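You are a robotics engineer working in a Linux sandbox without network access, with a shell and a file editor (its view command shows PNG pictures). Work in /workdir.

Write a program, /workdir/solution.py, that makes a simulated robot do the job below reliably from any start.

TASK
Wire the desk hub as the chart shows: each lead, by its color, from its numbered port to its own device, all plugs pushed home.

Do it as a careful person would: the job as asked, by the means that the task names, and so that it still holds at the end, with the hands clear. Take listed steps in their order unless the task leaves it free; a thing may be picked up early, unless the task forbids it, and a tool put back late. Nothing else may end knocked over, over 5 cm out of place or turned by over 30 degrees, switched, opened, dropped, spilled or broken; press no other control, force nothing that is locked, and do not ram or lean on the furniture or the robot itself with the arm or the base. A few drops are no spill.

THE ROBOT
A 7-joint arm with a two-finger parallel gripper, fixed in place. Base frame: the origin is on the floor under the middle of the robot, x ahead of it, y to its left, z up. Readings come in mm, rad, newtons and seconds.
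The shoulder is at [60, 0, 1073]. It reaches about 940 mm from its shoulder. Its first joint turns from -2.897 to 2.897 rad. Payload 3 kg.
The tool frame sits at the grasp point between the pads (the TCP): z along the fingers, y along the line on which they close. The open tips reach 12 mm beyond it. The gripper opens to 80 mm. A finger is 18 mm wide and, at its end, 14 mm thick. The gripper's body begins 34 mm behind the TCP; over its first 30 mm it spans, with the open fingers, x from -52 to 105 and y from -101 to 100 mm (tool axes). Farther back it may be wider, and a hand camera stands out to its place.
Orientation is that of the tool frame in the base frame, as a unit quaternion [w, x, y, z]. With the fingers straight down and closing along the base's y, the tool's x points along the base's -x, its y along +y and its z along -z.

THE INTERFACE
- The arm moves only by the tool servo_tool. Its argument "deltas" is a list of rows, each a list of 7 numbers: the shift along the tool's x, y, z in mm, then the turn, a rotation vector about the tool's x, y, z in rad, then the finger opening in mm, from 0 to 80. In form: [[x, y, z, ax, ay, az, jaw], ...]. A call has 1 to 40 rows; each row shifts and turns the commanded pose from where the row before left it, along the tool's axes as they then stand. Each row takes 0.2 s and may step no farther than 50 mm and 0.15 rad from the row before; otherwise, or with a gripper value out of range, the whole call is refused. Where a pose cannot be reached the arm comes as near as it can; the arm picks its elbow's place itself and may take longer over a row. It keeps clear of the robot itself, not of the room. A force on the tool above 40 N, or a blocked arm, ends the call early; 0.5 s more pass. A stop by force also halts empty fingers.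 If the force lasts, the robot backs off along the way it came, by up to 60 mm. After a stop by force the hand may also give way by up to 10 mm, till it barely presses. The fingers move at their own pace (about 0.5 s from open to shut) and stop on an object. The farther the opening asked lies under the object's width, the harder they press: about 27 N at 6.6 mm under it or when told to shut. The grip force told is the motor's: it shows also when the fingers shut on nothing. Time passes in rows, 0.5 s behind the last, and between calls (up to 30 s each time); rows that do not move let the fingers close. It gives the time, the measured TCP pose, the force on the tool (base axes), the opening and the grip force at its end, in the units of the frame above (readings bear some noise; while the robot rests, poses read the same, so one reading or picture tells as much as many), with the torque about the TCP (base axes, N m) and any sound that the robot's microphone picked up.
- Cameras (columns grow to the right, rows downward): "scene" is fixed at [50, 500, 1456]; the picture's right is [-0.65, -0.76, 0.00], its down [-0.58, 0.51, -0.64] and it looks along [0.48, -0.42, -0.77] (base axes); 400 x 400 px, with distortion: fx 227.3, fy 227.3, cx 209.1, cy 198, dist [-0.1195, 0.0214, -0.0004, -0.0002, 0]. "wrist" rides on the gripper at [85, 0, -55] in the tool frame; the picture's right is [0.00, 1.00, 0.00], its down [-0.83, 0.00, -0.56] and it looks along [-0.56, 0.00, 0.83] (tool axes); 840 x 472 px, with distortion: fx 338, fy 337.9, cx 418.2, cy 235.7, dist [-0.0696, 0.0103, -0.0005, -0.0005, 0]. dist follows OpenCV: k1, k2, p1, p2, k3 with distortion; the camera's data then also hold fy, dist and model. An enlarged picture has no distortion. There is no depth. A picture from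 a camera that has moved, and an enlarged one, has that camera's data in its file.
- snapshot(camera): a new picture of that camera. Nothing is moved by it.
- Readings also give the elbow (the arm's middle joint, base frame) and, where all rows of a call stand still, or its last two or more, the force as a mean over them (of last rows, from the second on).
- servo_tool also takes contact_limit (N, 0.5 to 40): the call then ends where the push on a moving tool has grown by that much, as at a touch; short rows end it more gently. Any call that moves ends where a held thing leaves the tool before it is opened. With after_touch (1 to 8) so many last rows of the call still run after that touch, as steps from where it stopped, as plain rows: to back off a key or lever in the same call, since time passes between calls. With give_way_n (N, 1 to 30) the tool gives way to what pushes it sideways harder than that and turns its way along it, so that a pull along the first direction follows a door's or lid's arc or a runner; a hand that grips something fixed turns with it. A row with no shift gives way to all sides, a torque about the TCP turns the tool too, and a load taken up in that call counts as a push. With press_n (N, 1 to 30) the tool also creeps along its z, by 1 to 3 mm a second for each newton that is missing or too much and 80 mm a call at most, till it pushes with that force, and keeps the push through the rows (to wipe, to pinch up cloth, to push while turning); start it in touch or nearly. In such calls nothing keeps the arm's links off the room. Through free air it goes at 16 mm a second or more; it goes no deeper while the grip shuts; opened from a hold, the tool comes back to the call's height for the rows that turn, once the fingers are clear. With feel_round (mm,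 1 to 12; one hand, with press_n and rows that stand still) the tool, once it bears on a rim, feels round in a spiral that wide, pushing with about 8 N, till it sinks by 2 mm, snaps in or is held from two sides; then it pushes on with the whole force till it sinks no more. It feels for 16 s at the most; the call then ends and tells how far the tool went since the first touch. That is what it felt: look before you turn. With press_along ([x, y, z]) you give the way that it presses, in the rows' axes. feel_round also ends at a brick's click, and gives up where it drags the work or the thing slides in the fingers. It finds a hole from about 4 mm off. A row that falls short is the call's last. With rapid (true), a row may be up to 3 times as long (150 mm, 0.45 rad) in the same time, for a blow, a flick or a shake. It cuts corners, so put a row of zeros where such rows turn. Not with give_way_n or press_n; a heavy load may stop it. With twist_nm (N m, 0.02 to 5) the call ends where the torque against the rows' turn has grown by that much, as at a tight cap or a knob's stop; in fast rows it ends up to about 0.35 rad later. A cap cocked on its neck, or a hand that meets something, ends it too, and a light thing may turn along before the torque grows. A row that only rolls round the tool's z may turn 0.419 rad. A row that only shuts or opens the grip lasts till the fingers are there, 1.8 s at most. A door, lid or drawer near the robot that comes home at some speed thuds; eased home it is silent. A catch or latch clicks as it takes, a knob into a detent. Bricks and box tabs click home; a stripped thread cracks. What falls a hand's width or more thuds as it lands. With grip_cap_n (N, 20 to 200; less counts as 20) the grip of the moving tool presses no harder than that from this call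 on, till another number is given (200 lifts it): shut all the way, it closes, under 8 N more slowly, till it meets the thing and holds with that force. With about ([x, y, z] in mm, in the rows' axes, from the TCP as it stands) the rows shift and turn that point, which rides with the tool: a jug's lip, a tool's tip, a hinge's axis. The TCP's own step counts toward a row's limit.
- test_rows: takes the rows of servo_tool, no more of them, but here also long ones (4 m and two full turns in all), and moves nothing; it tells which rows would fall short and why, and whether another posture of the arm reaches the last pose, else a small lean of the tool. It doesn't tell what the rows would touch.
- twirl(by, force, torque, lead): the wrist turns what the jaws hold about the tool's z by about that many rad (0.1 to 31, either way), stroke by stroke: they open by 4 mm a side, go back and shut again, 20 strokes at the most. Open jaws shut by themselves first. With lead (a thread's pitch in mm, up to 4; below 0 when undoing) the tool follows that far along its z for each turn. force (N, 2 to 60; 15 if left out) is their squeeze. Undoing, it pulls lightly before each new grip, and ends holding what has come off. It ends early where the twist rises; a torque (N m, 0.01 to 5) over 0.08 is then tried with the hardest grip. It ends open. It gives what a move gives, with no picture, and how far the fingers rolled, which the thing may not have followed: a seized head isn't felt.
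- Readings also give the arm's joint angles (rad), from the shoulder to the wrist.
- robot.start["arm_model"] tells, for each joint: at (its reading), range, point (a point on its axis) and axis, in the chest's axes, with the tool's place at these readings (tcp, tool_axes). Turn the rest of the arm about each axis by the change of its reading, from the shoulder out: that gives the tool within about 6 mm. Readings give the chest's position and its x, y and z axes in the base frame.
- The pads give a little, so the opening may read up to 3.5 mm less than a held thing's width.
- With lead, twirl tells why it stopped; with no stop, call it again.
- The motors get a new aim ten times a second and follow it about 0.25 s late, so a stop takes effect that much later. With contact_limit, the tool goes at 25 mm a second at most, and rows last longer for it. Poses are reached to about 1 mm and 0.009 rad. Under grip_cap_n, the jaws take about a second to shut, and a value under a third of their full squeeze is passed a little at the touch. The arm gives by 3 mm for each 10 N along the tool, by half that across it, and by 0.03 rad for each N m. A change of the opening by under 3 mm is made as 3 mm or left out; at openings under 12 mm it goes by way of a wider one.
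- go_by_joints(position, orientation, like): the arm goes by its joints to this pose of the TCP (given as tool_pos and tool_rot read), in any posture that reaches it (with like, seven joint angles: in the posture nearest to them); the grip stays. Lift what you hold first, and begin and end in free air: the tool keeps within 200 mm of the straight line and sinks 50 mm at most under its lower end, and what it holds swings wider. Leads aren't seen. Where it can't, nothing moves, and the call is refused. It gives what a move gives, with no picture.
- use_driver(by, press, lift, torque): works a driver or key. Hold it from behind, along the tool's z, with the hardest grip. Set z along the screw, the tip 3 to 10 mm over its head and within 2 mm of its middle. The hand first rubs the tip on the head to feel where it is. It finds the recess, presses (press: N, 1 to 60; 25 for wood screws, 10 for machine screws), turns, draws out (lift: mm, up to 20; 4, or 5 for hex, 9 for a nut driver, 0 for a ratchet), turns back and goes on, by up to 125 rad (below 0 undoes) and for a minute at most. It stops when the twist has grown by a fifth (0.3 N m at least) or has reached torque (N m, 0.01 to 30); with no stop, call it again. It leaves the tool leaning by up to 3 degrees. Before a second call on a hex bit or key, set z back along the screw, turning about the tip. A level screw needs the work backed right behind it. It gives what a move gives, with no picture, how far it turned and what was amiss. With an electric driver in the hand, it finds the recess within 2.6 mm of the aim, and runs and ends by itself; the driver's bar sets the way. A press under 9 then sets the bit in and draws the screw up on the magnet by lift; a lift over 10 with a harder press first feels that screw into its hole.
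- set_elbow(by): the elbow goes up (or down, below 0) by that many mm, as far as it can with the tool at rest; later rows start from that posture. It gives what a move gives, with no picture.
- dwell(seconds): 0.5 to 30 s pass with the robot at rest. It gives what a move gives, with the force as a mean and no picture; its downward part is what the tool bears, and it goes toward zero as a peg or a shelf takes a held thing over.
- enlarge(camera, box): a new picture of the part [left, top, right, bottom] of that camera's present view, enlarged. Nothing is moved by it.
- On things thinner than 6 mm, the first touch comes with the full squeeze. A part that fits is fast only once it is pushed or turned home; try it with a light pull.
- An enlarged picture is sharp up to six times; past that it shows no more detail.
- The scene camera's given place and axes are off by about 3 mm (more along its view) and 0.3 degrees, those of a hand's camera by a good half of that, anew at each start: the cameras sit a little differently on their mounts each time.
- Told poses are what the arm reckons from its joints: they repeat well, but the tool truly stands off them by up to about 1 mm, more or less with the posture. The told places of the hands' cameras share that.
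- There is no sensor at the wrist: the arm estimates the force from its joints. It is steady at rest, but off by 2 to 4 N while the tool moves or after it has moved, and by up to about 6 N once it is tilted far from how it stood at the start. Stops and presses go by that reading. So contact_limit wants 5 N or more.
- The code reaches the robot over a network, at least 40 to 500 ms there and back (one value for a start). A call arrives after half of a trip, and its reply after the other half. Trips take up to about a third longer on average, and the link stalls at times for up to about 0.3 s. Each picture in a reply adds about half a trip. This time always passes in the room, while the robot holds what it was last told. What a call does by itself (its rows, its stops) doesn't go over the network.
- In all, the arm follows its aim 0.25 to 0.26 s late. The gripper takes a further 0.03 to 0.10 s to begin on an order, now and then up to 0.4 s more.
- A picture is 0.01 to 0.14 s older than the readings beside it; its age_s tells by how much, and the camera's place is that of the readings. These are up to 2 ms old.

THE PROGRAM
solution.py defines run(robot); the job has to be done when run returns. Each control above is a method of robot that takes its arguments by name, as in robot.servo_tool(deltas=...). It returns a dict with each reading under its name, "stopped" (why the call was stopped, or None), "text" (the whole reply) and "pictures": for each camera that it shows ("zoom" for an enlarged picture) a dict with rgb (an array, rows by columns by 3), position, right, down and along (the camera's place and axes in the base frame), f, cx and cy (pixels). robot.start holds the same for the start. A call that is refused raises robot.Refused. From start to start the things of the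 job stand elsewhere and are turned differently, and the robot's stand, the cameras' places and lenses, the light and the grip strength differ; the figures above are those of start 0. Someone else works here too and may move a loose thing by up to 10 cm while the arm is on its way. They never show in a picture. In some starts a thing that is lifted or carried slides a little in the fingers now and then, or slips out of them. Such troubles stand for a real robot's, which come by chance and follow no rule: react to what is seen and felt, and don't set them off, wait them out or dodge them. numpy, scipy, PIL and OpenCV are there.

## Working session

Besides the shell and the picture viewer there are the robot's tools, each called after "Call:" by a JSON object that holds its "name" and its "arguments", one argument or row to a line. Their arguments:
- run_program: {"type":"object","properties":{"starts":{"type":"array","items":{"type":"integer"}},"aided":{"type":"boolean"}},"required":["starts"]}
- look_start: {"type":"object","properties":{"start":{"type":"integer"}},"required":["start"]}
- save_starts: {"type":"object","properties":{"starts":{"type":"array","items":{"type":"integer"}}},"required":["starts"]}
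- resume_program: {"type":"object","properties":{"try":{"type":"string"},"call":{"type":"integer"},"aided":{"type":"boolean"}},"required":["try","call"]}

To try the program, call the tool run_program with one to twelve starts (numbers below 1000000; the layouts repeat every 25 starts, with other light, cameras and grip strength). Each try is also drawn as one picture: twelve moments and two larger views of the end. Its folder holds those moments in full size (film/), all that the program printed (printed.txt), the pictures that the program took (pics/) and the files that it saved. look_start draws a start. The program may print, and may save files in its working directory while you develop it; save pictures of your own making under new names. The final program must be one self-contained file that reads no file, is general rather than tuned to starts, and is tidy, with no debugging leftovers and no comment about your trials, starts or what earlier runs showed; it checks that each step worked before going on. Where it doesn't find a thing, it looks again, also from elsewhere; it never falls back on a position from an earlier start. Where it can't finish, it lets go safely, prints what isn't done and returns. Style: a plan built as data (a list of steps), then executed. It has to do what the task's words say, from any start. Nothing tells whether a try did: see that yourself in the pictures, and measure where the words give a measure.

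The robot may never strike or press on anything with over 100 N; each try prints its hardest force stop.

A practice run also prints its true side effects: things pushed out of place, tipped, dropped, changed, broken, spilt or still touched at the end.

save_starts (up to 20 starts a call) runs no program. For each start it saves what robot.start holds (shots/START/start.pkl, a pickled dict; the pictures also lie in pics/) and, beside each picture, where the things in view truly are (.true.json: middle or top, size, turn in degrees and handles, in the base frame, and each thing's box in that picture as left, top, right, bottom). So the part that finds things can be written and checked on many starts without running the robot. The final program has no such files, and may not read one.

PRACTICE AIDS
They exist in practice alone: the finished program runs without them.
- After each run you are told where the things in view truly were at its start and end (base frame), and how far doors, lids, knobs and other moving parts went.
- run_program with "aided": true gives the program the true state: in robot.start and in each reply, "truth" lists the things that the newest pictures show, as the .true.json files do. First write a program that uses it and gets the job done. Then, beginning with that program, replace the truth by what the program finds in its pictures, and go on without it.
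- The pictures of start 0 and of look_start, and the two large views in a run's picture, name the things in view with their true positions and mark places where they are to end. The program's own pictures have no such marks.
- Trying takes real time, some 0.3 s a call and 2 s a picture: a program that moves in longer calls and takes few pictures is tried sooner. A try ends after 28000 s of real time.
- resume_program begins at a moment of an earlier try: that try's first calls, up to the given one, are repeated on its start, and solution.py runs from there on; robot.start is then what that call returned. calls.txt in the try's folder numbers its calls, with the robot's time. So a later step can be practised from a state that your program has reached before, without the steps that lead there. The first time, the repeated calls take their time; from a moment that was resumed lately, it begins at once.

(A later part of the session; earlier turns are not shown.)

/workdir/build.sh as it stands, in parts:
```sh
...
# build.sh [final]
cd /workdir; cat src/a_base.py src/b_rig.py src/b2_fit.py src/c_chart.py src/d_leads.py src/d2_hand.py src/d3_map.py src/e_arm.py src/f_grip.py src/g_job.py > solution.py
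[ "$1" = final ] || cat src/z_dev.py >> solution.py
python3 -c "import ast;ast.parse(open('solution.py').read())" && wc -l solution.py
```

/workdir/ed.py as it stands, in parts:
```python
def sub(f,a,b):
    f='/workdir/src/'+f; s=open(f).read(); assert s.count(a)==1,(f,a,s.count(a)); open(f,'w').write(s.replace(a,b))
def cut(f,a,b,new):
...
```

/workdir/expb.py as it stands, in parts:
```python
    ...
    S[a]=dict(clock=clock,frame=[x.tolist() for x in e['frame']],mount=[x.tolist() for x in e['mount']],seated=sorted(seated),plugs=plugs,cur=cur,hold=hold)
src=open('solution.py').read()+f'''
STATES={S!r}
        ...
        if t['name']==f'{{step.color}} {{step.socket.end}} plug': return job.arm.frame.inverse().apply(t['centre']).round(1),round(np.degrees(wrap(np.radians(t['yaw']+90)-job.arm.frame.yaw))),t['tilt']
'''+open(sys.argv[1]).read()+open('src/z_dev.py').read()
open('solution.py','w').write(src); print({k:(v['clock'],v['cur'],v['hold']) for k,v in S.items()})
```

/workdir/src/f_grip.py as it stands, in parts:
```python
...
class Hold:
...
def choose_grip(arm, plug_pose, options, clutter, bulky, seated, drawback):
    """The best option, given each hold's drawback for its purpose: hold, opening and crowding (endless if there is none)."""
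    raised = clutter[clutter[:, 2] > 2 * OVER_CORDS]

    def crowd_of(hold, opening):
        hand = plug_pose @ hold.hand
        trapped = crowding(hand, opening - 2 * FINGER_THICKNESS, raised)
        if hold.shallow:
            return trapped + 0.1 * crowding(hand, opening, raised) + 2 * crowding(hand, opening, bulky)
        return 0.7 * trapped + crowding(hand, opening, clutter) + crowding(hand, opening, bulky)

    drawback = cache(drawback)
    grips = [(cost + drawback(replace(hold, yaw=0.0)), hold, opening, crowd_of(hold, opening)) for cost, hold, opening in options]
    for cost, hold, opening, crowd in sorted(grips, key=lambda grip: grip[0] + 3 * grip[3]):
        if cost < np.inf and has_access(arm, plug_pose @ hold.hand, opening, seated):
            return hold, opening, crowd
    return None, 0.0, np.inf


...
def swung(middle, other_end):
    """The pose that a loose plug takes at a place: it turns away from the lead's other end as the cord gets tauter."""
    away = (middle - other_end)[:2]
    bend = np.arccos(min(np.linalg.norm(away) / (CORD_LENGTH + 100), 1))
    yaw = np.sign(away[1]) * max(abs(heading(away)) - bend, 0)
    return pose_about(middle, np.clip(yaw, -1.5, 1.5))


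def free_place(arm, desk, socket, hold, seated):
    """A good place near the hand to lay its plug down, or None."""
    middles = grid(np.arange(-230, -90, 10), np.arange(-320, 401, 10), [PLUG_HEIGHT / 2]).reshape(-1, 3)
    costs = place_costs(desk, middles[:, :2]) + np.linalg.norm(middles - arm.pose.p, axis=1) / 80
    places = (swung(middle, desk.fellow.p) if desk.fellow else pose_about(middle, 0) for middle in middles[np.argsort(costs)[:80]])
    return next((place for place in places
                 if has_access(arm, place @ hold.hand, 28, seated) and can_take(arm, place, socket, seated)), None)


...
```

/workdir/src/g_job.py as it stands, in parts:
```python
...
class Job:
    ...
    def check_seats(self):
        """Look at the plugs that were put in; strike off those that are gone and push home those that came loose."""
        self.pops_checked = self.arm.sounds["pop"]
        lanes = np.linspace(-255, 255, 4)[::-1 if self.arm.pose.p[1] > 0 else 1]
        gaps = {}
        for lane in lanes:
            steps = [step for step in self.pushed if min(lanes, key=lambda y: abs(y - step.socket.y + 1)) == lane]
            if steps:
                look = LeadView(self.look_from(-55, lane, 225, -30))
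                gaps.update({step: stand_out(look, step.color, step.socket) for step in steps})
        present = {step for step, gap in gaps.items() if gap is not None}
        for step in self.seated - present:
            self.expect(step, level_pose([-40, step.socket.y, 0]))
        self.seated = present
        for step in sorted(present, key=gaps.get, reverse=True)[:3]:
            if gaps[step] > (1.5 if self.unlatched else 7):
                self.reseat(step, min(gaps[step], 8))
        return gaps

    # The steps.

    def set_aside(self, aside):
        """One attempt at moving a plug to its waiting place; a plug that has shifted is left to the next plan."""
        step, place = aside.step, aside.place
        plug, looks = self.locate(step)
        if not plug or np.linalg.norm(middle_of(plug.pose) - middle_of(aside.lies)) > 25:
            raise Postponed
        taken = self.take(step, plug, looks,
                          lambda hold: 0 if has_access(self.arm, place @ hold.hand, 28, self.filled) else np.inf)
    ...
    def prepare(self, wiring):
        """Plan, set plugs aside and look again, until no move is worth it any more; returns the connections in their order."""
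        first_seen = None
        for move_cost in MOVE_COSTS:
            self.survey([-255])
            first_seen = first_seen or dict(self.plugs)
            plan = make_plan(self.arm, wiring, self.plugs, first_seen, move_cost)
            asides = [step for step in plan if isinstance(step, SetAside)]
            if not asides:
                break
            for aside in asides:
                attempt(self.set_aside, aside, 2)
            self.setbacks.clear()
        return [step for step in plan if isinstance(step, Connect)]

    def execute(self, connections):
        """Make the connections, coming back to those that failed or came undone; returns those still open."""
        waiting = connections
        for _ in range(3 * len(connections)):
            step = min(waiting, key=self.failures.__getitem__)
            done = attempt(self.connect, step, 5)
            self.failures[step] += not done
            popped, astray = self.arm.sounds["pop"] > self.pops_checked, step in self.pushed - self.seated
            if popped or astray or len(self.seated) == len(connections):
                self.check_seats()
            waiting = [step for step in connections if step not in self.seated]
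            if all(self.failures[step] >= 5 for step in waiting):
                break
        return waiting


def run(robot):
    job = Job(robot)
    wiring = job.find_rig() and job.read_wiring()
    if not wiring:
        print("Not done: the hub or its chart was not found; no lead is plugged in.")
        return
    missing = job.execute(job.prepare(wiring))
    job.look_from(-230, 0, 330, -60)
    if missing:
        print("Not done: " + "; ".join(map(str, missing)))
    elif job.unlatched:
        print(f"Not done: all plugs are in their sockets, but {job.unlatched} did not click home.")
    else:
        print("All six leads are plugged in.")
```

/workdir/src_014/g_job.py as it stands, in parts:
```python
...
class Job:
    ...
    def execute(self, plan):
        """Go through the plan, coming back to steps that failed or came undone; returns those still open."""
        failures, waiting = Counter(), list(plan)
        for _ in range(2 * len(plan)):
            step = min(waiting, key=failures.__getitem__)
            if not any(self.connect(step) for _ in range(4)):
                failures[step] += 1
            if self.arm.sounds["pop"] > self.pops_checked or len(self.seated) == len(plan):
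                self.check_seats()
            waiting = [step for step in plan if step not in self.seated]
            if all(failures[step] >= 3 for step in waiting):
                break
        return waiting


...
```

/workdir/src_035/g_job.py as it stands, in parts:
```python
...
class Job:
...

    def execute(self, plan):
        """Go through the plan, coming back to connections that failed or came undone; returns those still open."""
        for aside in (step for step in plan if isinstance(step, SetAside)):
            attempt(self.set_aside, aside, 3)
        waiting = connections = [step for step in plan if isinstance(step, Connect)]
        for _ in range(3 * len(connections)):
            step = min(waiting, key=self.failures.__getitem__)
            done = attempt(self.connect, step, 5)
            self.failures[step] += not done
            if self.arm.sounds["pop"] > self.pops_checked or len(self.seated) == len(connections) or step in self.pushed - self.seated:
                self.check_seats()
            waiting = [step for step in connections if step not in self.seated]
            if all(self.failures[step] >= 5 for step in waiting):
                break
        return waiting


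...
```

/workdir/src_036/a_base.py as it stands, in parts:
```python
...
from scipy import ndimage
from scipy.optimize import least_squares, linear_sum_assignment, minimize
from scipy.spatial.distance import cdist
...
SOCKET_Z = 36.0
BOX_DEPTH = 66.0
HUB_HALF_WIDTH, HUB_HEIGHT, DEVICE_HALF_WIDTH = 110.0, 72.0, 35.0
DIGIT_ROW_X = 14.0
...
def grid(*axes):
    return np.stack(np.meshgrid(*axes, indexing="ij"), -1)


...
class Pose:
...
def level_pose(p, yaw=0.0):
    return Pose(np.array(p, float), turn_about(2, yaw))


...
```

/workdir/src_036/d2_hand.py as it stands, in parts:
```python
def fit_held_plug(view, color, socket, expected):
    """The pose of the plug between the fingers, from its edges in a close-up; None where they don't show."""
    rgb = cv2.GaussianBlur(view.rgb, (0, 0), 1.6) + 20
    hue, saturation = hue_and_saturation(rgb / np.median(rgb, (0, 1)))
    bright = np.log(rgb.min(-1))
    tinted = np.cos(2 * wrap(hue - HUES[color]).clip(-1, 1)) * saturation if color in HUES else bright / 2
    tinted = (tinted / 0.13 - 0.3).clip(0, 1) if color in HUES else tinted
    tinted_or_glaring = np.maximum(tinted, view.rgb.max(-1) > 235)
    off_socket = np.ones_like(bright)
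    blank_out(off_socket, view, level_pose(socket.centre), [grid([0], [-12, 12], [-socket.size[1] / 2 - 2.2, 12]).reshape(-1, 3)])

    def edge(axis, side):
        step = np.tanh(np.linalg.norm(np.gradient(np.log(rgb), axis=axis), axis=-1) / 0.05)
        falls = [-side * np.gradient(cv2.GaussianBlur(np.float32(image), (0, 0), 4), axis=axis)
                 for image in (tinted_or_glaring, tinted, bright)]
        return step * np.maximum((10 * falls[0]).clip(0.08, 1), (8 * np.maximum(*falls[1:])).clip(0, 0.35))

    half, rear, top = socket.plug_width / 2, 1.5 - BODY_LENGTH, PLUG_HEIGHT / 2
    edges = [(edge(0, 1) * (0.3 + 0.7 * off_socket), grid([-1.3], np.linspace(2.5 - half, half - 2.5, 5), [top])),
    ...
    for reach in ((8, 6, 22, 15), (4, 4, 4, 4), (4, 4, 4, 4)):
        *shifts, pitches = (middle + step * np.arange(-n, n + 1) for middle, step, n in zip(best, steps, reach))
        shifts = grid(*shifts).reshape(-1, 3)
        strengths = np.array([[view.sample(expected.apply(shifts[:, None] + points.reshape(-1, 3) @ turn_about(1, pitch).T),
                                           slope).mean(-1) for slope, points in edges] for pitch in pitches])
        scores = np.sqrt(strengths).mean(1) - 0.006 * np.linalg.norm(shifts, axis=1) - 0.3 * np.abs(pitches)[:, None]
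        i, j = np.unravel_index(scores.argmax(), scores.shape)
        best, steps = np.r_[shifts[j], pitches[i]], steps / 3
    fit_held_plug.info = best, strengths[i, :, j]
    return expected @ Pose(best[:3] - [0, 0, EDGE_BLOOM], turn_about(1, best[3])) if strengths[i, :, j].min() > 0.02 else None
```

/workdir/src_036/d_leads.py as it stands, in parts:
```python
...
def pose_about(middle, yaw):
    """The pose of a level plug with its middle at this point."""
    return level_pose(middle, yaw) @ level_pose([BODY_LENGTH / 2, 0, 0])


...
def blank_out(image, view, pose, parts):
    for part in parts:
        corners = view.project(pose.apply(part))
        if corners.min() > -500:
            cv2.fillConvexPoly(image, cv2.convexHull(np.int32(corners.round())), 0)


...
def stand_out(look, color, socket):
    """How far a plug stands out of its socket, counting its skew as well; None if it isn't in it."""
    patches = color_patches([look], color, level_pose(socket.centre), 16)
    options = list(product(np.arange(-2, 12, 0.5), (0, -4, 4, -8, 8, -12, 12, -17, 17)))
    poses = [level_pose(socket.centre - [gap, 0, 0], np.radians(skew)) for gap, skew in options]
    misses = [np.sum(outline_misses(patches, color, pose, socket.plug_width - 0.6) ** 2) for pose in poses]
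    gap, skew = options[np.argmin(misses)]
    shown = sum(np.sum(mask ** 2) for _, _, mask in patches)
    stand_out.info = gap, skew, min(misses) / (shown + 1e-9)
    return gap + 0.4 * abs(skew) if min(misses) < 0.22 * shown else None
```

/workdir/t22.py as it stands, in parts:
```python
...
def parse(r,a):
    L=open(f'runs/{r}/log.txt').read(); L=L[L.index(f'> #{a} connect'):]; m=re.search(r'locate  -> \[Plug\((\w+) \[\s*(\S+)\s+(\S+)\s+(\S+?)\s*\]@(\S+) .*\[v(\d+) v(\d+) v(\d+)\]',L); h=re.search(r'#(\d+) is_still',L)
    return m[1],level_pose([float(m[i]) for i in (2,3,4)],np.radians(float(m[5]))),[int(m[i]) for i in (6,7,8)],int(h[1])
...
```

```bash
cd /workdir && cat > /tmp/e.py <<'EOF'
import sys; sys.path.insert(0,'/workdir')
from ed import *
sub('d2_hand.py','    fit_held_plug.info = best, strengths[i, :, j]\n','')
sub('d_leads.py','    stand_out.info = gap, skew, min(misses) / (shown + 1e-9)\n','')
sub('g_job.py','        return gaps\n','')
EOF
python3 /tmp/e.py
cat > hooks.py <<'EOF'
s=open('solution.py').read()
for a,b in (('    return expected @ Pose(best[:3]','    fit_held_plug.info = best, strengths[i, :, j]\n'),('    return gap + 0.4 * abs(skew)','    stand_out.info = gap, skew, min(misses) / (shown + 1e-9)\n'),('\n    # The steps.','        return gaps\n')):
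    assert s.count(a)==1,a; s=s.replace(a,b+a)
open('solution.py','w').write(s+open('src/z_dev.py').read())
EOF
sed -i 's#|| cat src/z_dev.py >> solution.py#|| python3 hooks.py#' build.sh
sed -i "s#+open('src/z_dev.py').read()\$##; s#^open('solution.py','w').write(src); #open('solution.py','w').write(src); subprocess.run(['python3','hooks.py']); #" expb.py; tail -3 expb.py | cut -c1-200
./build.sh final; awk 'length>128{print FILENAME": "FNR": "length}' src/[a-g]*.py
python3 - <<'EOF'
import ast,re,collections
s=open('/workdir/solution.py').read(); t=ast.parse(s)
names=set()
for n in ast.walk(t):
    if isinstance(n,(ast.FunctionDef,ast.ClassDef)): names.add(n.name)
    if isinstance(n,(ast.Import,ast.ImportFrom)): names|={a.asname or a.name for a in n.names}
    if isinstance(n,ast.Attribute) and isinstance(n.ctx,ast.Store): names.add(n.attr)
    if isinstance(n,ast.Name) and isinstance(n.ctx,ast.Store): names.add(n.id)
print([n for n in names if len(re.findall(r'\b'+n+r'\b',s))<2])
for f in ast.walk(t):
    if isinstance(f,ast.FunctionDef):
        used={n.id for n in ast.walk(f) if isinstance(n,ast.Name) and isinstance(n.ctx,ast.Load)}
        un=[a.arg for a in f.args.args if a.arg not in used and a.arg!='self']+[n.id for n in ast.walk(f) if isinstance(n,ast.Name) and isinstance(n.ctx,ast.Store) and n.id not in used and n.id!='_']
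        if un: print(f.name,un)
EOF
cat src/b_rig.py src/b2_fit.py src/c_chart.py
```

```text
        if t['name']==f'{{step.color}} {{step.socket.end}} plug': return job.arm.frame.inverse().apply(t['centre']).round(1),round(np.degrees(wrap(np.radians(t['yaw']+90)-job.arm.frame.yaw))),t['tilt'
'''+open(sys.argv[1]).read()
open('solution.py','w').write(src); subprocess.run(['python3','hooks.py']); print({k:(v['clock'],v['cur'],v['hold']) for k,v in S.items()})
1742 solution.py
src/d2_hand.py: 12: 130
src/f_grip.py: 117: 130
src/f_grip.py: 163: 131
['__matmul__', 'BOX_DEPTH', '__str__', 'minimize']


# ---------------------------------------------------------------- finding the hub


def spot_hub(view):
    """Rough rig pose from the row of six bright digits on the hub's top, and its contrast."""
    cell = 2.5
    span = np.arange(-1000, 1000, cell)
    points = grid(span + SHOULDER[0], span, [DESK_Z + HUB_HEIGHT])[:, :, 0]
    pixels = view.project(points)
    seen = view.inside(pixels) & (np.linalg.norm(points - view.pose.p, axis=-1) < 750)
    seen = ndimage.binary_erosion(seen, iterations=3)
    bright = cv2.GaussianBlur(sample(view.log_gray(), pixels), (0, 0), 4 / cell)
    peaks = np.argwhere(seen & (bright == ndimage.maximum_filter(bright, 3)))
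    yaws = np.radians(np.arange(0, 180, 1.5))
    steps = np.arange(-1, 12) * 17 / cell
    along = np.stack([-np.sin(yaws), np.cos(yaws)], -1)
    best = (0.0, None)
    for sign in (1, -1):
        teeth = peaks[:, None, None] + sign * along[:, None] * steps[:, None]
        values = sample(bright, teeth[..., ::-1])
        score = (values[..., 1::2] - np.maximum(values[..., 0:-1:2], values[..., 2::2])).min(-1)
        score[sample(seen.astype(np.float32), teeth[..., ::-1]).min(-1) < 0.99] = 0
        i, j = np.unravel_index(score.argmax(), score.shape)
        if score[i, j] > best[0]:
            middle = teeth[i, j, 6] * cell + span[0]
            yaw = yaws[j] + np.pi * (middle @ [np.cos(yaws[j]), np.sin(yaws[j])] < 0)
            row = level_pose([middle[0] + SHOULDER[0], middle[1], DESK_Z], yaw)
            best = (score[i, j], row @ level_pose([-DIGIT_ROW_X, 0, 0]))
    return best


def search_rig(views):
    """The shift and turn of the rig frame that puts the most sockets on dark spots, and how dark."""
    inner = grid([0], [-0.25, 0, 0.25], [0]).reshape(-1, 3)
    ring = np.array([[0, -1, 0], [0, 1, 0], [0, 0, -1], [0, 0, 1]], float)
    shifts = grid(np.arange(-10, 10.1), np.arange(-12, 12.1), [0]).reshape(-1, 3)
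    yaws = np.radians(np.arange(-5, 5.01, 0.15))
    scores = np.zeros((len(yaws), len(shifts)))
    grays = [view.log_gray(1.0) for view in views]
    for socket in SOCKETS:
        centre, size = socket.centre, np.array([0, *socket.size])
        nearest = np.argmin([np.linalg.norm(view.pose.p - centre) for view in views])
        probes = centre + np.vstack([inner * size, ring * (size / 2 + 4)])
        turned = np.array([level_pose([0, 0, 0], yaw).apply(probes) for yaw in yaws])
        values = views[nearest].sample(turned[:, None] + shifts[:, None], grays[nearest])
        scores += np.clip(values[..., 3:].min(-1) - values[..., :3].mean(-1), 0, 0.4) / len(SOCKETS)
    i, j = np.unravel_index(scores.argmax(), scores.shape)
    return level_pose(shifts[j], yaws[i]), scores[i, j]


def sight_socket(view, socket, reach=5.0):
    """Where on its face a socket's middle shows, or None where no dark opening is near its place."""
    cell, size = 0.25, np.array(socket.size)
    axes = [np.arange(-round(half / cell), round(half / cell) + 1) * cell for half in size / 2 + 3 + reach]
    points = socket.centre + grid([0], *axes)[0]
    pad = round(reach / cell)
    offsets = np.abs(grid(axes[0][pad:-pad], axes[1][pad:-pad]))
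    template = 1 / (1 + np.exp(-2 * (offsets - size / 2).max(-1)))
    match = cv2.matchTemplate(view.sample(points, view.log_gray()), template.astype(np.float32), cv2.TM_CCOEFF_NORMED)
    if match.max() < 0.6:
        return None
    middle = np.array(ndimage.center_of_mass(np.maximum(match - match.max() + 0.03, 0))) * cell - reach
    return socket.centre + [0, *middle] if np.abs(middle).max() < reach - 0.5 else None


def fit_rig(views, rig, mount):
    """Refine the rig's pose and the camera's seat on the hand from sockets seen in base-frame views."""
    sightings = []
    for view, socket in product(views, SOCKETS):
        local = view.moved(rig, mount)
        corners = socket.centre + grid([0], [-15, 15], [-11, 11])
        if local.clear(local.project(corners)).all() and abs(local.pose.p[1] - socket.y) < -1.1 * local.pose.p[0]:
            middle = sight_socket(local, socket)
            if middle is not None:
                sightings.append((view, socket, local.project(middle)))

    def poses(values):
        return rig @ level_pose(values[:3], values[3]), small_pose(values[4:])

    def residuals(values):
        frame, seat = poses(values)
        misses = [view.moved(frame, seat).project(socket.centre) - pixel for view, socket, pixel in sightings]
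        priors = np.r_[frame.p[2] - DESK_Z, values[4:] / MOUNT_SPREAD]
        return np.r_[np.ravel(misses) / 0.5, priors]

    fit = least_squares(residuals, np.zeros(10), x_scale=[1, 1, 1, 0.003, *MOUNT_SPREAD], loss="soft_l1", f_scale=2)
    return *poses(fit.x), {socket for _, socket, _ in sightings}


# ---------------------------------------------------------------- colors and the chart


def hue_and_saturation(rgb):
    a, b = rgb[..., 0] - (rgb[..., 1] + rgb[..., 2]) / 2, (rgb[..., 1] - rgb[..., 2]) * np.sqrt(0.75)
    return np.arctan2(b, a), np.hypot(a, b) / (rgb.max(-1) + 0.15)


def chart_points(across, heights):
    points = grid([0.0], across, heights)[0]
    points[..., 0] = (points[..., 2] - CHART_BAR[1]) * np.tan(CHART_LEAN)
    return points


def locate_chart(view):
    """The chart's pose, from the dark bar that carries its port numbers, and that bar's contrast."""
    half_width, middle, half_height = CHART_BAR
    across, up = np.linspace(-1, 1, 7), np.linspace(-0.6, 0.6, 3)

    def outline(margin):
        long_sides = chart_points(across * (half_width - 10), middle + np.array([-1, 1]) * (half_height + margin))
        short_sides = chart_points(np.array([-1, 1]) * (half_width + margin), middle + up * half_height)
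        return np.vstack([long_sides.reshape(-1, 3), short_sides.reshape(-1, 3)])

    gray, best = view.log_gray(), (0.0, None)
    places = grid(np.arange(80, 240, 4.0), np.arange(-140, 140, 2.0), [0]).reshape(-1, 1, 3)
    for yaw in np.radians(np.arange(-12, 12.1, 1.5)):
        inner, outer = (view.sample(places + outline(m) @ turn_about(2, yaw).T, gray) for m in (-3, 3))
        scores = np.clip(outer - inner, -0.2, 1.0).mean(-1)
        if scores.max() > best[0]:
            best = (scores.max(), level_pose(places[scores.argmax(), 0], yaw))
    return best


def read_line_ends(view, pitch, height):
    """The color of each of the six lines where they run upright, left to right; None if unclear."""
    tints = []
    for across in (2.5 - np.arange(6)) * pitch:
        paper = view.sample(chart_points(across + np.array([-18, -15, 15, 18]), [height])[:, 0])
        strip = view.sample(chart_points(across + np.arange(-7.0, 8), height + np.arange(-2.0, 3))).mean(1)
        strip = ndimage.uniform_filter1d(strip, 3, axis=0) / np.median(paper, 0)
        hue, saturation = hue_and_saturation(strip)
        tints.append((hue[saturation.argmax()], saturation.max()))
    hue, saturation = np.array(tints).T
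    strength = np.clip(saturation / np.median(saturation), 0, 1)
    costs = np.array([strength if name == "white" else np.maximum(1 - strength, np.abs(wrap(hue - HUES[name])) / 0.5)
                      for name in COLORS]).clip(0, 1).T
    lines, colors = linear_sum_assignment(costs)
    return [COLORS[i] for i in colors] if costs[lines, colors].max() < 0.75 else None


def read_chart(view):
    """The port and the device of each lead's color; None if the chart can't be read in this view."""
    contrast, sheet = locate_chart(view)
    if contrast < 0.3:
        return None
    ports, devices = (read_line_ends(view.moved(sheet), *ends) for ends in (CHART_PORT_ENDS, CHART_DEVICE_ENDS))
    if not ports or not devices:
        return None
    return {color: (PORTS[ports.index(color)], DEVICES[devices.index(color)]) for color in COLORS}
```

```bash
cd /workdir && cat > /tmp/e.py <<'EOF'
import sys; sys.path.insert(0,'/workdir')
from ed import *
sub('a_base.py','BOX_DEPTH = 66.0\n','')
sub('a_base.py','linear_sum_assignment, minimize','linear_sum_assignment')
sub('d2_hand.py','''    blank_out(off_socket, view, level_pose(socket.centre), [grid([0], [-12, 12], [-socket.size[1] / 2 - 2.2, 12]).reshape(-1, 3)])
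''','''    round_socket = grid([0], [-12, 12], [-socket.size[1] / 2 - 2.2, 12]).reshape(-1, 3)
    blank_out(off_socket, view, level_pose(socket.centre), [round_socket])
''')
sub('f_grip.py','''    grips = [(cost + drawback(replace(hold, yaw=0.0)), hold, opening, crowd_of(hold, opening)) for cost, hold, opening in options]
''','''    grips = [(cost + drawback(replace(hold, yaw=0.0)), hold, opening, crowd_of(hold, opening))
             for cost, hold, opening in options]
''')
sub('f_grip.py','''    places = (swung(middle, desk.fellow.p) if desk.fellow else pose_about(middle, 0) for middle in middles[np.argsort(costs)[:80]])
''','''    best = middles[np.argsort(costs)[:80]]
    places = (swung(middle, desk.fellow.p) if desk.fellow else pose_about(middle, 0) for middle in best)
''')
sub('g_job.py','''    missing = job.execute(job.prepare(wiring))
''','''    plan = job.prepare(wiring)
    missing = job.execute(plan)
''')
sub('g_job.py','''    def execute(self, connections):
        """Make the connections, coming back to those that failed or came undone; returns those still open."""
        waiting = connections
        for _ in range(3 * len(connections)):''','''    def execute(self, plan):
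        """Make the planned connections, coming back to those that failed or came undone; returns those still open."""
        waiting = plan
        for _ in range(3 * len(plan)):''')
sub('g_job.py','len(self.seated) == len(connections):','len(self.seated) == len(plan):')
sub('g_job.py','waiting = [step for step in connections if','waiting = [step for step in plan if')
sub('g_job.py','until no move is worth it any more; returns the connections in their order.','until no move is worth it any more; returns the plan that remains.')
EOF
python3 /tmp/e.py; ./build.sh; rm -rf src_040; cp -r src src_040; sed -n '/def prepare/,$p' src/g_job.py
```

```text
1864 solution.py
    def prepare(self, wiring):
        """Plan, set plugs aside and look again, until no move is worth it any more; returns the plan that remains."""
        first_seen = None
        for move_cost in MOVE_COSTS:
            self.survey([-255])
            first_seen = first_seen or dict(self.plugs)
            plan = make_plan(self.arm, wiring, self.plugs, first_seen, move_cost)
            asides = [step for step in plan if isinstance(step, SetAside)]
            if not asides:
                break
            for aside in asides:
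                attempt(self.set_aside, aside, 2)
            self.setbacks.clear()
        return [step for step in plan if isinstance(step, Connect)]

    def execute(self, plan):
        """Make the planned connections, coming back to those that failed or came undone; returns those still open."""
        waiting = plan
        for _ in range(3 * len(plan)):
            step = min(waiting, key=self.failures.__getitem__)
            done = attempt(self.connect, step, 5)
            self.failures[step] += not done
            popped, astray = self.arm.sounds["pop"] > self.pops_checked, step in self.pushed - self.seated
            if popped or astray or len(self.seated) == len(plan):
                self.check_seats()
            waiting = [step for step in plan if step not in self.seated]
            if all(self.failures[step] >= 5 for step in waiting):
                break
        return waiting


def run(robot):
    job = Job(robot)
    wiring = job.find_rig() and job.read_wiring()
    if not wiring:
        print("Not done: the hub or its chart was not found; no lead is plugged in.")
        return
    plan = job.prepare(wiring)
    missing = job.execute(plan)
    job.look_from(-230, 0, 330, -60)
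    if missing:
        print("Not done: " + "; ".join(map(str, missing)))
    elif job.unlatched:
        print(f"Not done: all plugs are in their sockets, but {job.unlatched} did not click home.")
    else:
        print("All six leads are plugged in.")
```

Call:
{"name": "run_program", "arguments": {
  "starts": [59,60,61,62,63,65,66,67,68,69,72,73],
  "aided": true
}}

```text
start 59: the program ran to its end; ended at 947 s after 618 calls; force stops 0; side effects: none; picture: runs/040_start59/film.png
truly, at the start (base frame, mm): red lead middle [207.0, 403.0, 742.0]; red wide plug middle [228.0, 524.0, 745.0], turned 4.0 degrees; red small plug middle [168.0, 519.0, 745.0], turned 4.0 degrees; yellow lead middle [-81.0, 428.0, 742.0]; yellow wide plug middle [9.0, 513.0, 745.0], turned -32.0 degrees; yellow small plug middle [-43.0, 544.0, 745.0], turned -32.0 degrees; white lead middle [57.0, 363.0, 742.0]; white wide plug middle [148.0, 447.0, 745.0], turned -33.0 degrees; white small plug middle [97.0, 480.0, 745.0], turned -33.0 degrees; green lead middle [529.0, 463.0, 743.0]; green wide plug middle [553.0, 584.0, 745.0], turned -26.0 degrees; green small plug middle [607.0, 557.0, 745.0], turned -27.0 degrees; orange lead middle [324.0, 395.0, 742.0]; orange wide plug middle [288.0, 513.0, 745.0], turned 3.0 degrees; orange small plug middle [348.0, 515.0, 745.0], turned 3.0 degrees; blue lead middle [480.0, 354.0, 743.0]
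truly, at the end (base frame, mm): red lead middle [61.0, 495.0, 758.0]; red wide plug middle [175.0, 590.0, 776.0], turned 0.0 degrees; red small plug middle [-81.0, 589.0, 776.0], turned 0.0 degrees; yellow lead middle [114.0, 493.0, 758.0]; yellow wide plug middle [243.0, 590.0, 776.0], turned 0.0 degrees; yellow small plug middle [7.0, 589.0, 775.0], turned 2.0 degrees; white lead middle [132.0, 480.0, 757.0]; white wide plug middle [209.0, 590.0, 776.0], turned 1.0 degrees; white small plug middle [95.0, 591.0, 776.0], turned 0.0 degrees; green lead middle [342.0, 479.0, 757.0]; green wide plug middle [277.0, 590.0, 776.0], turned 0.0 degrees; green small plug middle [425.0, 589.0, 776.0], turned 0.0 degrees; orange lead middle [427.0, 479.0, 755.0]; orange wide plug middle [345.0, 590.0, 776.0], turned 0.0 degrees; orange small plug middle [513.0, 589.0, 776.0], turned 0.0 degrees; blue lead middle [459.0, 498.0, 760.0]
All six leads are plugged in.

start 60: the program ran to its end; ended at 964 s after 615 calls; force stops 0; side effects: none; picture: runs/040_start60/film.png
truly, at the start (base frame, mm): red lead middle [189.0, 395.0, 742.0]; red wide plug middle [244.0, 506.0, 745.0], turned -12.0 degrees; red small plug middle [185.0, 518.0, 745.0], turned -12.0 degrees; yellow lead middle [-18.0, 469.0, 742.0]; yellow wide plug middle [9.0, 590.0, 745.0], turned 1.0 degrees; yellow small plug middle [-50.0, 587.0, 745.0], turned 1.0 degrees; white lead middle [67.0, 494.0, 742.0]; white wide plug middle [123.0, 604.0, 745.0], turned -13.0 degrees; white small plug middle [65.0, 618.0, 745.0], turned -13.0 degrees; green lead middle [544.0, 438.0, 742.0]; green wide plug middle [519.0, 559.0, 745.0], turned -2.0 degrees; green small plug middle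 [579.0, 555.0, 745.0], turned -2.0 degrees; orange lead middle [267.0, 496.0, 742.0]; orange wide plug middle [250.0, 622.0, 745.0], turned -34.0 degrees; orange small plug middle [299.0, 588.0, 745.0], turned -34.0 degrees; blue lead middle [483.0, 502.0, 742.0]
truly, at the end (base frame, mm): red lead middle [47.0, 541.0, 758.0]; red wide plug middle [175.0, 640.0, 776.0], turned 0.0 degrees; red small plug middle [-81.0, 639.0, 776.0], turned 0.0 degrees; yellow lead middle [127.0, 537.0, 758.0]; yellow wide plug middle [243.0, 640.0, 776.0], turned 0.0 degrees; yellow small plug middle [7.0, 639.0, 776.0], turned 0.0 degrees; white lead middle [152.0, 524.0, 755.0]; white wide plug middle [209.0, 640.0, 776.0], turned 0.0 degrees; white small plug middle [95.0, 641.0, 776.0], turned 0.0 degrees; green lead middle [374.0, 542.0, 765.0]; green wide plug middle [278.0, 640.0, 776.0], turned 1.0 degrees; green small plug middle [425.0, 639.0, 776.0], turned 0.0 degrees; orange lead middle [414.0, 563.0, 766.0]; orange wide plug middle [345.0, 640.0, 776.0], turned 0.0 degrees; orange small plug middle [513.0, 639.0, 776.0], turned -1.0 degrees; blue lead middle [434.0, 585.0, 768.0]
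All six leads are plugged in.

start 61: the program ran to its end; ended at 937 s after 597 calls; force stops 0; side effects: none; picture: runs/040_start61/film.png
truly, at the start (base frame, mm): red lead middle [478.0, 158.0, 742.0]; red wide plug middle [563.0, 247.0, 745.0], turned -30.0 degrees; red small plug middle [510.0, 276.0, 745.0], turned -30.0 degrees; yellow lead middle [334.0, 341.0, 744.0]; yellow wide plug middle [395.0, 457.0, 745.0], turned -13.0 degrees; yellow small plug middle [328.0, 455.0, 745.0], turned -25.0 degrees; white lead middle [373.0, 321.0, 743.0]; white wide plug middle [485.0, 347.0, 745.0], turned -48.0 degrees; white small plug middle [469.0, 409.0, 745.0], turned -62.0 degrees; green lead middle [629.0, -35.0, 742.0]; green wide plug middle [732.0, 33.0, 745.0], turned -71.0 degrees; green small plug middle [750.0, -24.0, 745.0], turned -71.0 degrees; orange lead middle [571.0, 104.0, 743.0]; orange wide plug middle [636.0, 211.0, 745.0], turned -45.0 degrees; orange small plug middle [676.0, 166.0, 746.0], turned -45.0 degrees; blue lead middle [672.0, 107.0, 742.0]
truly, at the end (base frame, mm): red lead middle [477.0, 371.0, 759.0]; red wide plug middle [612.0, 364.0, 776.0], turned -45.0 degrees; red small plug middle [431.0, 542.0, 776.0], turned -38.0 degrees; yellow lead middle [504.0, 325.0, 759.0]; yellow wide plug middle [660.0, 316.0, 776.0], turned -45.0 degrees; yellow small plug middle [492.0, 482.0, 776.0], turned -45.0 degrees; white lead middle [502.0, 314.0, 756.0]; white wide plug middle [636.0, 340.0, 776.0], turned -46.0 degrees; white small plug middle [556.0, 421.0, 776.0], turned -45.0 degrees; green lead middle [655.0, 160.0, 758.0]; green wide plug middle [684.0, 292.0, 776.0], turned -44.0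 degrees; green small plug middle [788.0, 187.0, 776.0], turned -45.0 degrees; orange lead middle [713.0, 104.0, 756.0]; orange wide plug middle [732.0, 244.0, 776.0], turned -45.0 degrees; orange small plug middle [850.0, 124.0, 776.0], turned -45.0 degrees; blue lead middle [747.0, 100.0, 757.0]
All six leads are plugged in.

start 62: the program ran to its end; ended at 1042 s after 573 calls; force stops 0; side effects: none; picture: runs/040_start62/film.png
truly, at the start (base frame, mm): red lead middle [551.0, 293.0, 742.0]; red wide plug middle [649.0, 367.0, 745.0], turned -40.0 degrees; red small plug middle [602.0, 405.0, 745.0], turned -38.0 degrees; yellow lead middle [315.0, 495.0, 742.0]; yellow wide plug middle [416.0, 566.0, 745.0], turned -41.0 degrees; yellow small plug middle [370.0, 604.0, 745.0], turned -41.0 degrees; white lead middle [381.0, 286.0, 742.0]; white wide plug middle [486.0, 352.0, 745.0], turned -44.0 degrees; white small plug middle [443.0, 393.0, 745.0], turned -44.0 degrees; green lead middle [753.0, 30.0, 742.0]; green wide plug middle [804.0, 143.0, 745.0], turned -40.0 degrees; green small plug middle [850.0, 104.0, 745.0], turned -40.0 degrees; orange lead middle [541.0, 203.0, 744.0]; orange wide plug middle [610.0, 302.0, 747.0], turned -54.0 degrees; orange small plug middle [654.0, 259.0, 745.0], turned -50.0 degrees; blue lead middle [674.0, 82.0, 742.0]
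truly, at the end (base frame, mm): red lead middle [461.0, 449.0, 757.0]; red wide plug middle [612.0, 435.0, 776.0], turned -45.0 degrees; red small plug middle [430.0, 615.0, 776.0], turned -45.0 degrees; yellow lead middle [501.0, 412.0, 758.0]; yellow wide plug middle [660.0, 387.0, 776.0], turned -45.0 degrees; yellow small plug middle [492.0, 553.0, 776.0], turned -45.0 degrees; white lead middle [506.0, 388.0, 755.0]; white wide plug middle [636.0, 411.0, 776.0], turned -44.0 degrees; white small plug middle [556.0, 492.0, 776.0], turned -45.0 degrees; green lead middle [655.0, 231.0, 758.0]; green wide plug middle [684.0, 363.0, 776.0], turned -45.0 degrees; green small plug middle [788.0, 257.0, 776.0], turned -45.0 degrees; orange lead middle [712.0, 176.0, 756.0]; orange wide plug middle [732.0, 315.0, 776.0], turned -45.0 degrees; orange small plug middle [850.0, 195.0, 776.0], turned -45.0 degrees; blue lead middle [748.0, 171.0, 757.0]
All six leads are plugged in.

start 63: the program ran to its end; ended at 41 s after 30 calls; force stops 0; side effects: none; picture: runs/040_start63/film.png
truly, at the start (base frame, mm): red lead middle [293.0, -356.0, 745.0]; red wide plug middle [308.0, -476.0, 745.0], turned -160.0 degrees; red small plug middle [364.0, -454.0, 745.0], turned -160.0 degrees; yellow lead middle [449.0, -167.0, 742.0]; yellow wide plug middle [501.0, -279.0, 745.0], turned -141.0 degrees; yellow small plug middle [547.0, -241.0, 745.0], turned -141.0 degrees; white lead middle [251.0, -281.0, 742.0]; white wide plug middle [345.0, -363.0, 745.0], turned -117.0 degrees; white small plug middle [372.0, -309.0, 745.0], turned -117.0 degrees; green lead middle [-87.0, -558.0, 742.0]; green wide plug middle [10.0, -634.0, 745.0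], turned -142.0 degrees; green small plug middle [-38.0, -670.0, 745.0], turned -142.0 degrees; orange lead middle [153.0, -371.0, 742.0]; orange wide plug middle [229.0, -468.0, 745.0], turned -156.0 degrees; orange small plug middle [174.0, -491.0, 745.0], turned -156.0 degrees; blue lead middle [52.0, -489.0, 742.0]
truly, at the end (base frame, mm): red lead middle [293.0, -356.0, 745.0]; red wide plug middle [308.0, -476.0, 745.0], turned -160.0 degrees; red small plug middle [364.0, -454.0, 745.0], turned -160.0 degrees; yellow lead middle [449.0, -167.0, 742.0]; yellow wide plug middle [501.0, -279.0, 745.0], turned -141.0 degrees; yellow small plug middle [547.0, -241.0, 745.0], turned -141.0 degrees; white lead middle [251.0, -281.0, 742.0]; white wide plug middle [345.0, -363.0, 745.0], turned -117.0 degrees; white small plug middle [372.0, -309.0, 745.0], turned -117.0 degrees; green lead middle [-87.0, -558.0, 742.0]; green wide plug middle [10.0, -634.0, 745.0], turned -142.0 degrees; green small plug middle [-38.0, -670.0, 745.0], turned -142.0 degrees; orange lead middle [153.0, -371.0, 742.0]; orange wide plug middle [229.0, -468.0, 745.0], turned -156.0 degrees; orange small plug middle [174.0, -491.0, 745.0], turned -156.0 degrees; blue lead middle [52.0, -489.0, 742.0]
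Not done: the hub or its chart was not found; no lead is plugged in.

start 65: the program ran to its end; ended at 901 s after 583 calls; force stops 0; side effects: none; picture: runs/040_start65/film.png
truly, at the start (base frame, mm): red lead middle [457.0, 340.0, 747.0]; red wide plug middle [578.0, 333.0, 745.0], turned -79.0 degrees; red small plug middle [564.0, 392.0, 745.0], turned -79.0 degrees; yellow lead middle [295.0, 432.0, 742.0]; yellow wide plug middle [395.0, 504.0, 745.0], turned -41.0 degrees; yellow small plug middle [349.0, 542.0, 745.0], turned -41.0 degrees; white lead middle [423.0, 275.0, 742.0]; white wide plug middle [473.0, 389.0, 745.0], turned -10.0 degrees; white small plug middle [414.0, 399.0, 745.0], turned -10.0 degrees; green lead middle [754.0, -18.0, 742.0]; green wide plug middle [757.0, 105.0, 745.0], turned -15.0 degrees; green small plug middle [814.0, 88.0, 745.0], turned -15.0 degrees; orange lead middle [595.0, 244.0, 742.0]; orange wide plug middle [681.0, 333.0, 745.0], turned -58.0 degrees; orange small plug middle [712.0, 281.0, 745.0], turned -58.0 degrees; blue lead middle [664.0, 159.0, 742.0]
truly, at the end (base frame, mm): red lead middle [456.0, 452.0, 757.0]; red wide plug middle [612.0, 435.0, 776.0], turned -45.0 degrees; red small plug middle [430.0, 615.0, 776.0], turned -45.0 degrees; yellow lead middle [503.0, 399.0, 757.0]; yellow wide plug middle [660.0, 387.0, 776.0], turned -44.0 degrees; yellow small plug middle [492.0, 553.0, 776.0], turned -45.0 degrees; white lead middle [506.0, 377.0, 758.0]; white wide plug middle [636.0, 411.0, 776.0], turned -45.0 degrees; white small plug middle [556.0, 492.0, 776.0], turned -45.0 degrees; green lead middle [655.0, 230.0, 757.0]; green wide plug middle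 [684.0, 363.0, 775.0], turned -45.0 degrees; green small plug middle [788.0, 257.0, 776.0], turned -45.0 degrees; orange lead middle [715.0, 174.0, 755.0]; orange wide plug middle [732.0, 315.0, 776.0], turned -45.0 degrees; orange small plug middle [850.0, 195.0, 776.0], turned -45.0 degrees; blue lead middle [747.0, 171.0, 758.0]
All six leads are plugged in.

start 66: the program ran to its end; ended at 1167 s after 690 calls; force stops 0; side effects: none; picture: runs/040_start66/film.png
truly, at the start (base frame, mm): red lead middle [232.0, 560.0, 745.0]; red wide plug middle [334.0, 627.0, 745.0], turned -5.0 degrees; red small plug middle [275.0, 631.0, 745.0], turned -5.0 degrees; yellow lead middle [2.0, 428.0, 742.0]; yellow wide plug middle [0.0, 552.0, 745.0], turned 15.0 degrees; yellow small plug middle [-57.0, 536.0, 745.0], turned 15.0 degrees; white lead middle [168.0, 446.0, 742.0]; white wide plug middle [184.0, 569.0, 745.0], turned 7.0 degrees; white small plug middle [124.0, 562.0, 745.0], turned 7.0 degrees; green lead middle [606.0, 398.0, 743.0]; green wide plug middle [514.0, 479.0, 746.0], turned 35.0 degrees; green small plug middle [564.0, 512.0, 745.0], turned 34.0 degrees; orange lead middle [261.0, 387.0, 742.0]; orange wide plug middle [268.0, 511.0, 745.0], turned -17.0 degrees; orange small plug middle [325.0, 492.0, 745.0], turned -17.0 degrees; blue lead middle [508.0, 461.0, 742.0]
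truly, at the end (base frame, mm): red lead middle [69.0, 561.0, 766.0]; red wide plug middle [175.0, 640.0, 776.0], turned 0.0 degrees; red small plug middle [-81.0, 639.0, 776.0], turned 1.0 degrees; yellow lead middle [103.0, 551.0, 755.0]; yellow wide plug middle [243.0, 640.0, 776.0], turned -2.0 degrees; yellow small plug middle [7.0, 639.0, 776.0], turned 0.0 degrees; white lead middle [125.0, 544.0, 756.0]; white wide plug middle [209.0, 640.0, 776.0], turned 1.0 degrees; white small plug middle [95.0, 641.0, 776.0], turned 0.0 degrees; green lead middle [361.0, 527.0, 756.0]; green wide plug middle [277.0, 640.0, 776.0], turned 0.0 degrees; green small plug middle [425.0, 639.0, 776.0], turned 0.0 degrees; orange lead middle [405.0, 538.0, 758.0]; orange wide plug middle [345.0, 640.0, 776.0], turned 0.0 degrees; orange small plug middle [513.0, 639.0, 776.0], turned -1.0 degrees; blue lead middle [457.0, 550.0, 756.0]
All six leads are plugged in.

start 67: the program ran to its end; ended at 944 s after 583 calls; force stops 0; side effects: none; picture: runs/040_start67/film.png
truly, at the start (base frame, mm): red lead middle [308.0, 414.0, 744.0]; red wide plug middle [297.0, 539.0, 745.0], turned 15.0 degrees; red small plug middle [242.0, 513.0, 745.0], turned 18.0 degrees; yellow lead middle [-6.0, 488.0, 742.0]; yellow wide plug middle [-7.0, 612.0, 745.0], turned 14.0 degrees; yellow small plug middle [-65.0, 595.0, 745.0], turned 14.0 degrees; white lead middle [50.0, 494.0, 744.0]; white wide plug middle [119.0, 586.0, 745.0], turned -18.0 degrees; white small plug middle [71.0, 625.0, 745.0], turned -18.0 degrees; green lead middle [554.0, 390.0, 742.0]; green wide plug middle [579.0, 511.0, 745.0], turned -26.0 degrees; green small plug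 middle [632.0, 483.0, 745.0], turned -26.0 degrees; orange lead middle [389.0, 504.0, 746.0]; orange wide plug middle [338.0, 613.0, 745.0], turned 12.0 degrees; orange small plug middle [397.0, 625.0, 745.0], turned 12.0 degrees; blue lead middle [386.0, 398.0, 742.0]
truly, at the end (base frame, mm): red lead middle [98.0, 541.0, 759.0]; red wide plug middle [225.0, 640.0, 776.0], turned 0.0 degrees; red small plug middle [-31.0, 639.0, 776.0], turned 0.0 degrees; yellow lead middle [191.0, 550.0, 758.0]; yellow wide plug middle [292.0, 640.0, 776.0], turned -2.0 degrees; yellow small plug middle [57.0, 639.0, 776.0], turned 1.0 degrees; white lead middle [196.0, 535.0, 757.0]; white wide plug middle [260.0, 640.0, 776.0], turned -179.0 degrees; white small plug middle [145.0, 640.0, 775.0], turned 180.0 degrees; green lead middle [400.0, 526.0, 757.0]; green wide plug middle [327.0, 640.0, 776.0], turned 0.0 degrees; green small plug middle [476.0, 639.0, 776.0], turned 0.0 degrees; orange lead middle [480.0, 527.0, 758.0]; orange wide plug middle [395.0, 640.0, 776.0], turned 0.0 degrees; orange small plug middle [563.0, 639.0, 776.0], turned 0.0 degrees; blue lead middle [508.0, 550.0, 756.0]
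All six leads are plugged in.

start 68: the program ran to its end; ended at 1175 s after 675 calls; force stops 0; side effects: none; picture: runs/040_start68/film.png
truly, at the start (base frame, mm): red lead middle [439.0, -66.0, 742.0]; red wide plug middle [544.0, -131.0, 745.0], turned -108.0 degrees; red small plug middle [561.0, -73.0, 745.0], turned -108.0 degrees; yellow lead middle [319.0, 41.0, 743.0]; yellow wide plug middle [436.0, 80.0, 746.0], turned -57.0 degrees; yellow small plug middle [403.0, 130.0, 745.0], turned -57.0 degrees; white lead middle [454.0, 73.0, 742.0]; white wide plug middle [577.0, 62.0, 745.0], turned -81.0 degrees; white small plug middle [568.0, 121.0, 745.0], turned -81.0 degrees; green lead middle [417.0, -416.0, 742.0]; green wide plug middle [535.0, -453.0, 745.0], turned -122.0 degrees; green small plug middle [502.0, -503.0, 745.0], turned -122.0 degrees; orange lead middle [467.0, -245.0, 742.0]; orange wide plug middle [566.0, -232.0, 745.0], turned -70.0 degrees; orange small plug middle [586.0, -289.0, 745.0], turned -70.0 degrees; blue lead middle [360.0, -293.0, 742.0]
truly, at the end (base frame, mm): red lead middle [506.0, 21.0, 766.0]; red wide plug middle [590.0, -76.0, 776.0], turned -86.0 degrees; red small plug middle [589.0, 181.0, 776.0], turned -90.0 degrees; yellow lead middle [488.0, -20.0, 762.0]; yellow wide plug middle [590.0, -143.0, 776.0], turned -90.0 degrees; yellow small plug middle [589.0, 93.0, 776.0], turned -90.0 degrees; white lead middle [477.0, -49.0, 756.0]; white wide plug middle [590.0, -109.0, 776.0], turned -91.0 degrees; white small plug middle [590.0, 5.0, 775.0], turned -90.0 degrees; green lead middle [476.0, -250.0, 758.0]; green wide plug middle [590.0, -177.0, 776.0],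 turned -90.0 degrees; green small plug middle [589.0, -325.0, 776.0], turned -90.0 degrees; orange lead middle [490.0, -303.0, 755.0]; orange wide plug middle [590.0, -245.0, 776.0], turned -90.0 degrees; orange small plug middle [589.0, -413.0, 776.0], turned -90.0 degrees; blue lead middle [500.0, -357.0, 758.0]
All six leads are plugged in.

start 69: the program ran to its end; ended at 892 s after 576 calls; force stops 0; side effects: none; picture: runs/040_start69/film.png
truly, at the start (base frame, mm): red lead middle [474.0, 314.0, 742.0]; red wide plug middle [593.0, 346.0, 745.0], turned -60.0 degrees; red small plug middle [563.0, 397.0, 745.0], turned -60.0 degrees; yellow lead middle [264.0, 467.0, 742.0]; white lead middle [410.0, 285.0, 743.0]; white wide plug middle [524.0, 322.0, 746.0], turned -46.0 degrees; white small plug middle [492.0, 386.0, 745.0], turned -54.0 degrees; green lead middle [612.0, -16.0, 743.0]; green wide plug middle [658.0, 98.0, 746.0], turned -34.0 degrees; green small plug middle [705.0, 64.0, 745.0], turned -36.0 degrees; orange lead middle [615.0, 163.0, 742.0]; orange wide plug middle [641.0, 284.0, 745.0], turned -25.0 degrees; orange small plug middle [694.0, 257.0, 745.0], turned -26.0 degrees; blue lead middle [682.0, 108.0, 742.0]; blue wide plug middle [743.0, 212.0, 745.0], turned -37.0 degrees; blue small plug middle [788.0, 176.0, 745.0], turned -46.0 degrees
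truly, at the end (base frame, mm): red lead middle [432.0, 420.0, 758.0]; red wide plug middle [577.0, 400.0, 776.0], turned -46.0 degrees; red small plug middle [395.0, 580.0, 776.0], turned -44.0 degrees; yellow lead middle [463.0, 369.0, 757.0]; yellow wide plug middle [625.0, 352.0, 776.0], turned -45.0 degrees; yellow small plug middle [457.0, 518.0, 776.0], turned -45.0 degrees; white lead middle [477.0, 335.0, 754.0]; white wide plug middle [601.0, 376.0, 776.0], turned -45.0 degrees; white small plug middle [520.0, 457.0, 776.0], turned -45.0 degrees; green lead middle [619.0, 195.0, 757.0]; green wide plug middle [649.0, 328.0, 776.0], turned -45.0 degrees; green small plug middle [753.0, 222.0, 776.0], turned -45.0 degrees; orange lead middle [676.0, 143.0, 754.0]; orange wide plug middle [697.0, 279.0, 776.0], turned -45.0 degrees; orange small plug middle [815.0, 160.0, 776.0], turned -45.0 degrees; blue lead middle [712.0, 136.0, 758.0]
All six leads are plugged in.

start 72: the program ran to its end; ended at 1039 s after 674 calls; force stops 0; side effects: none; picture: runs/040_start72/film.png
truly, at the start (base frame, mm): red lead middle [557.0, 264.0, 742.0]; red wide plug middle [634.0, 361.0, 745.0], turned -24.0 degrees; red small plug middle [578.0, 385.0, 745.0], turned -24.0 degrees; yellow lead middle [264.0, 378.0, 742.0]; yellow wide plug middle [374.0, 433.0, 745.0], turned -49.0 degrees; yellow small plug middle [334.0, 477.0, 745.0], turned -49.0 degrees; white lead middle [406.0, 386.0, 742.0]; white wide plug middle [503.0, 462.0, 745.0], turned -38.0 degrees; white small plug middle [456.0, 499.0, 745.0], turned -38.0 degrees; green lead middle [737.0, 126.0, 743.0]; green wide plug middle [838.0, 197.0, 745.0], turned -77.0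 degrees; green small plug middle [851.0, 138.0, 745.0], turned -77.0 degrees; orange lead middle [658.0, 200.0, 742.0]; orange wide plug middle [695.0, 316.0, 745.0], turned -28.0 degrees; orange small plug middle [747.0, 286.0, 745.0], turned -29.0 degrees; blue lead middle [664.0, 54.0, 742.0]
truly, at the end (base frame, mm): red lead middle [462.0, 449.0, 758.0]; red wide plug middle [612.0, 435.0, 776.0], turned -45.0 degrees; red small plug middle [430.0, 615.0, 776.0], turned -45.0 degrees; yellow lead middle [500.0, 412.0, 758.0]; yellow wide plug middle [660.0, 387.0, 776.0], turned -45.0 degrees; yellow small plug middle [492.0, 553.0, 776.0], turned -45.0 degrees; white lead middle [505.0, 387.0, 756.0]; white wide plug middle [636.0, 411.0, 776.0], turned -44.0 degrees; white small plug middle [556.0, 492.0, 776.0], turned -45.0 degrees; green lead middle [673.0, 243.0, 774.0]; green wide plug middle [684.0, 363.0, 776.0], turned -46.0 degrees; green small plug middle [788.0, 257.0, 776.0], turned 135.0 degrees; orange lead middle [716.0, 212.0, 764.0]; orange wide plug middle [732.0, 315.0, 776.0], turned -45.0 degrees; orange small plug middle [850.0, 195.0, 776.0], turned -46.0 degrees; blue lead middle [742.0, 176.0, 764.0]
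All six leads are plugged in.

start 73: the program ran to its end; ended at 1065 s after 614 calls; force stops 0; side effects: none; picture: runs/040_start73/film.png
truly, at the start (base frame, mm): red lead middle [367.0, 327.0, 742.0]; red wide plug middle [475.0, 268.0, 745.0], turned -105.0 degrees; red small plug middle [489.0, 326.0, 745.0], turned -105.0 degrees; yellow lead middle [330.0, 566.0, 742.0]; yellow wide plug middle [432.0, 497.0, 745.0], turned -110.0 degrees; yellow small plug middle [451.0, 554.0, 745.0], turned -110.0 degrees; white lead middle [464.0, 428.0, 742.0]; white wide plug middle [581.0, 386.0, 745.0], turned -96.0 degrees; white small plug middle [587.0, 446.0, 745.0], turned -96.0 degrees; green lead middle [371.0, 1.0, 742.0]; green wide plug middle [492.0, -22.0, 745.0], turned -115.0 degrees; green small plug middle [466.0, -76.0, 745.0], turned -115.0 degrees; orange lead middle [424.0, 207.0, 742.0]; orange wide plug middle [548.0, 204.0, 745.0], turned -105.0 degrees; orange small plug middle [531.0, 147.0, 745.0], turned -105.0 degrees; blue lead middle [451.0, 67.0, 742.0]
truly, at the end (base frame, mm): red lead middle [495.0, 439.0, 757.0]; red wide plug middle [590.0, 325.0, 776.0], turned -90.0 degrees; red small plug middle [589.0, 581.0, 776.0], turned -88.0 degrees; yellow lead middle [494.0, 387.0, 758.0]; yellow wide plug middle [590.0, 257.0, 776.0], turned -90.0 degrees; yellow small plug middle [589.0, 493.0, 776.0], turned -90.0 degrees; white lead middle [480.0, 367.0, 756.0]; white wide plug middle [590.0, 291.0, 776.0], turned -89.0 degrees; white small plug middle [591.0, 405.0, 776.0], turned -90.0 degrees; green lead middle [476.0, 151.0, 757.0]; green wide plug middle [590.0, 223.0, 776.0], turned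 -90.0 degrees; green small plug middle [589.0, 75.0, 776.0], turned -90.0 degrees; orange lead middle [478.0, 68.0, 754.0]; orange wide plug middle [590.0, 155.0, 776.0], turned -90.0 degrees; orange small plug middle [589.0, -13.0, 775.0], turned -91.0 degrees; blue lead middle [499.0, 42.0, 758.0]
All six leads are plugged in.
```

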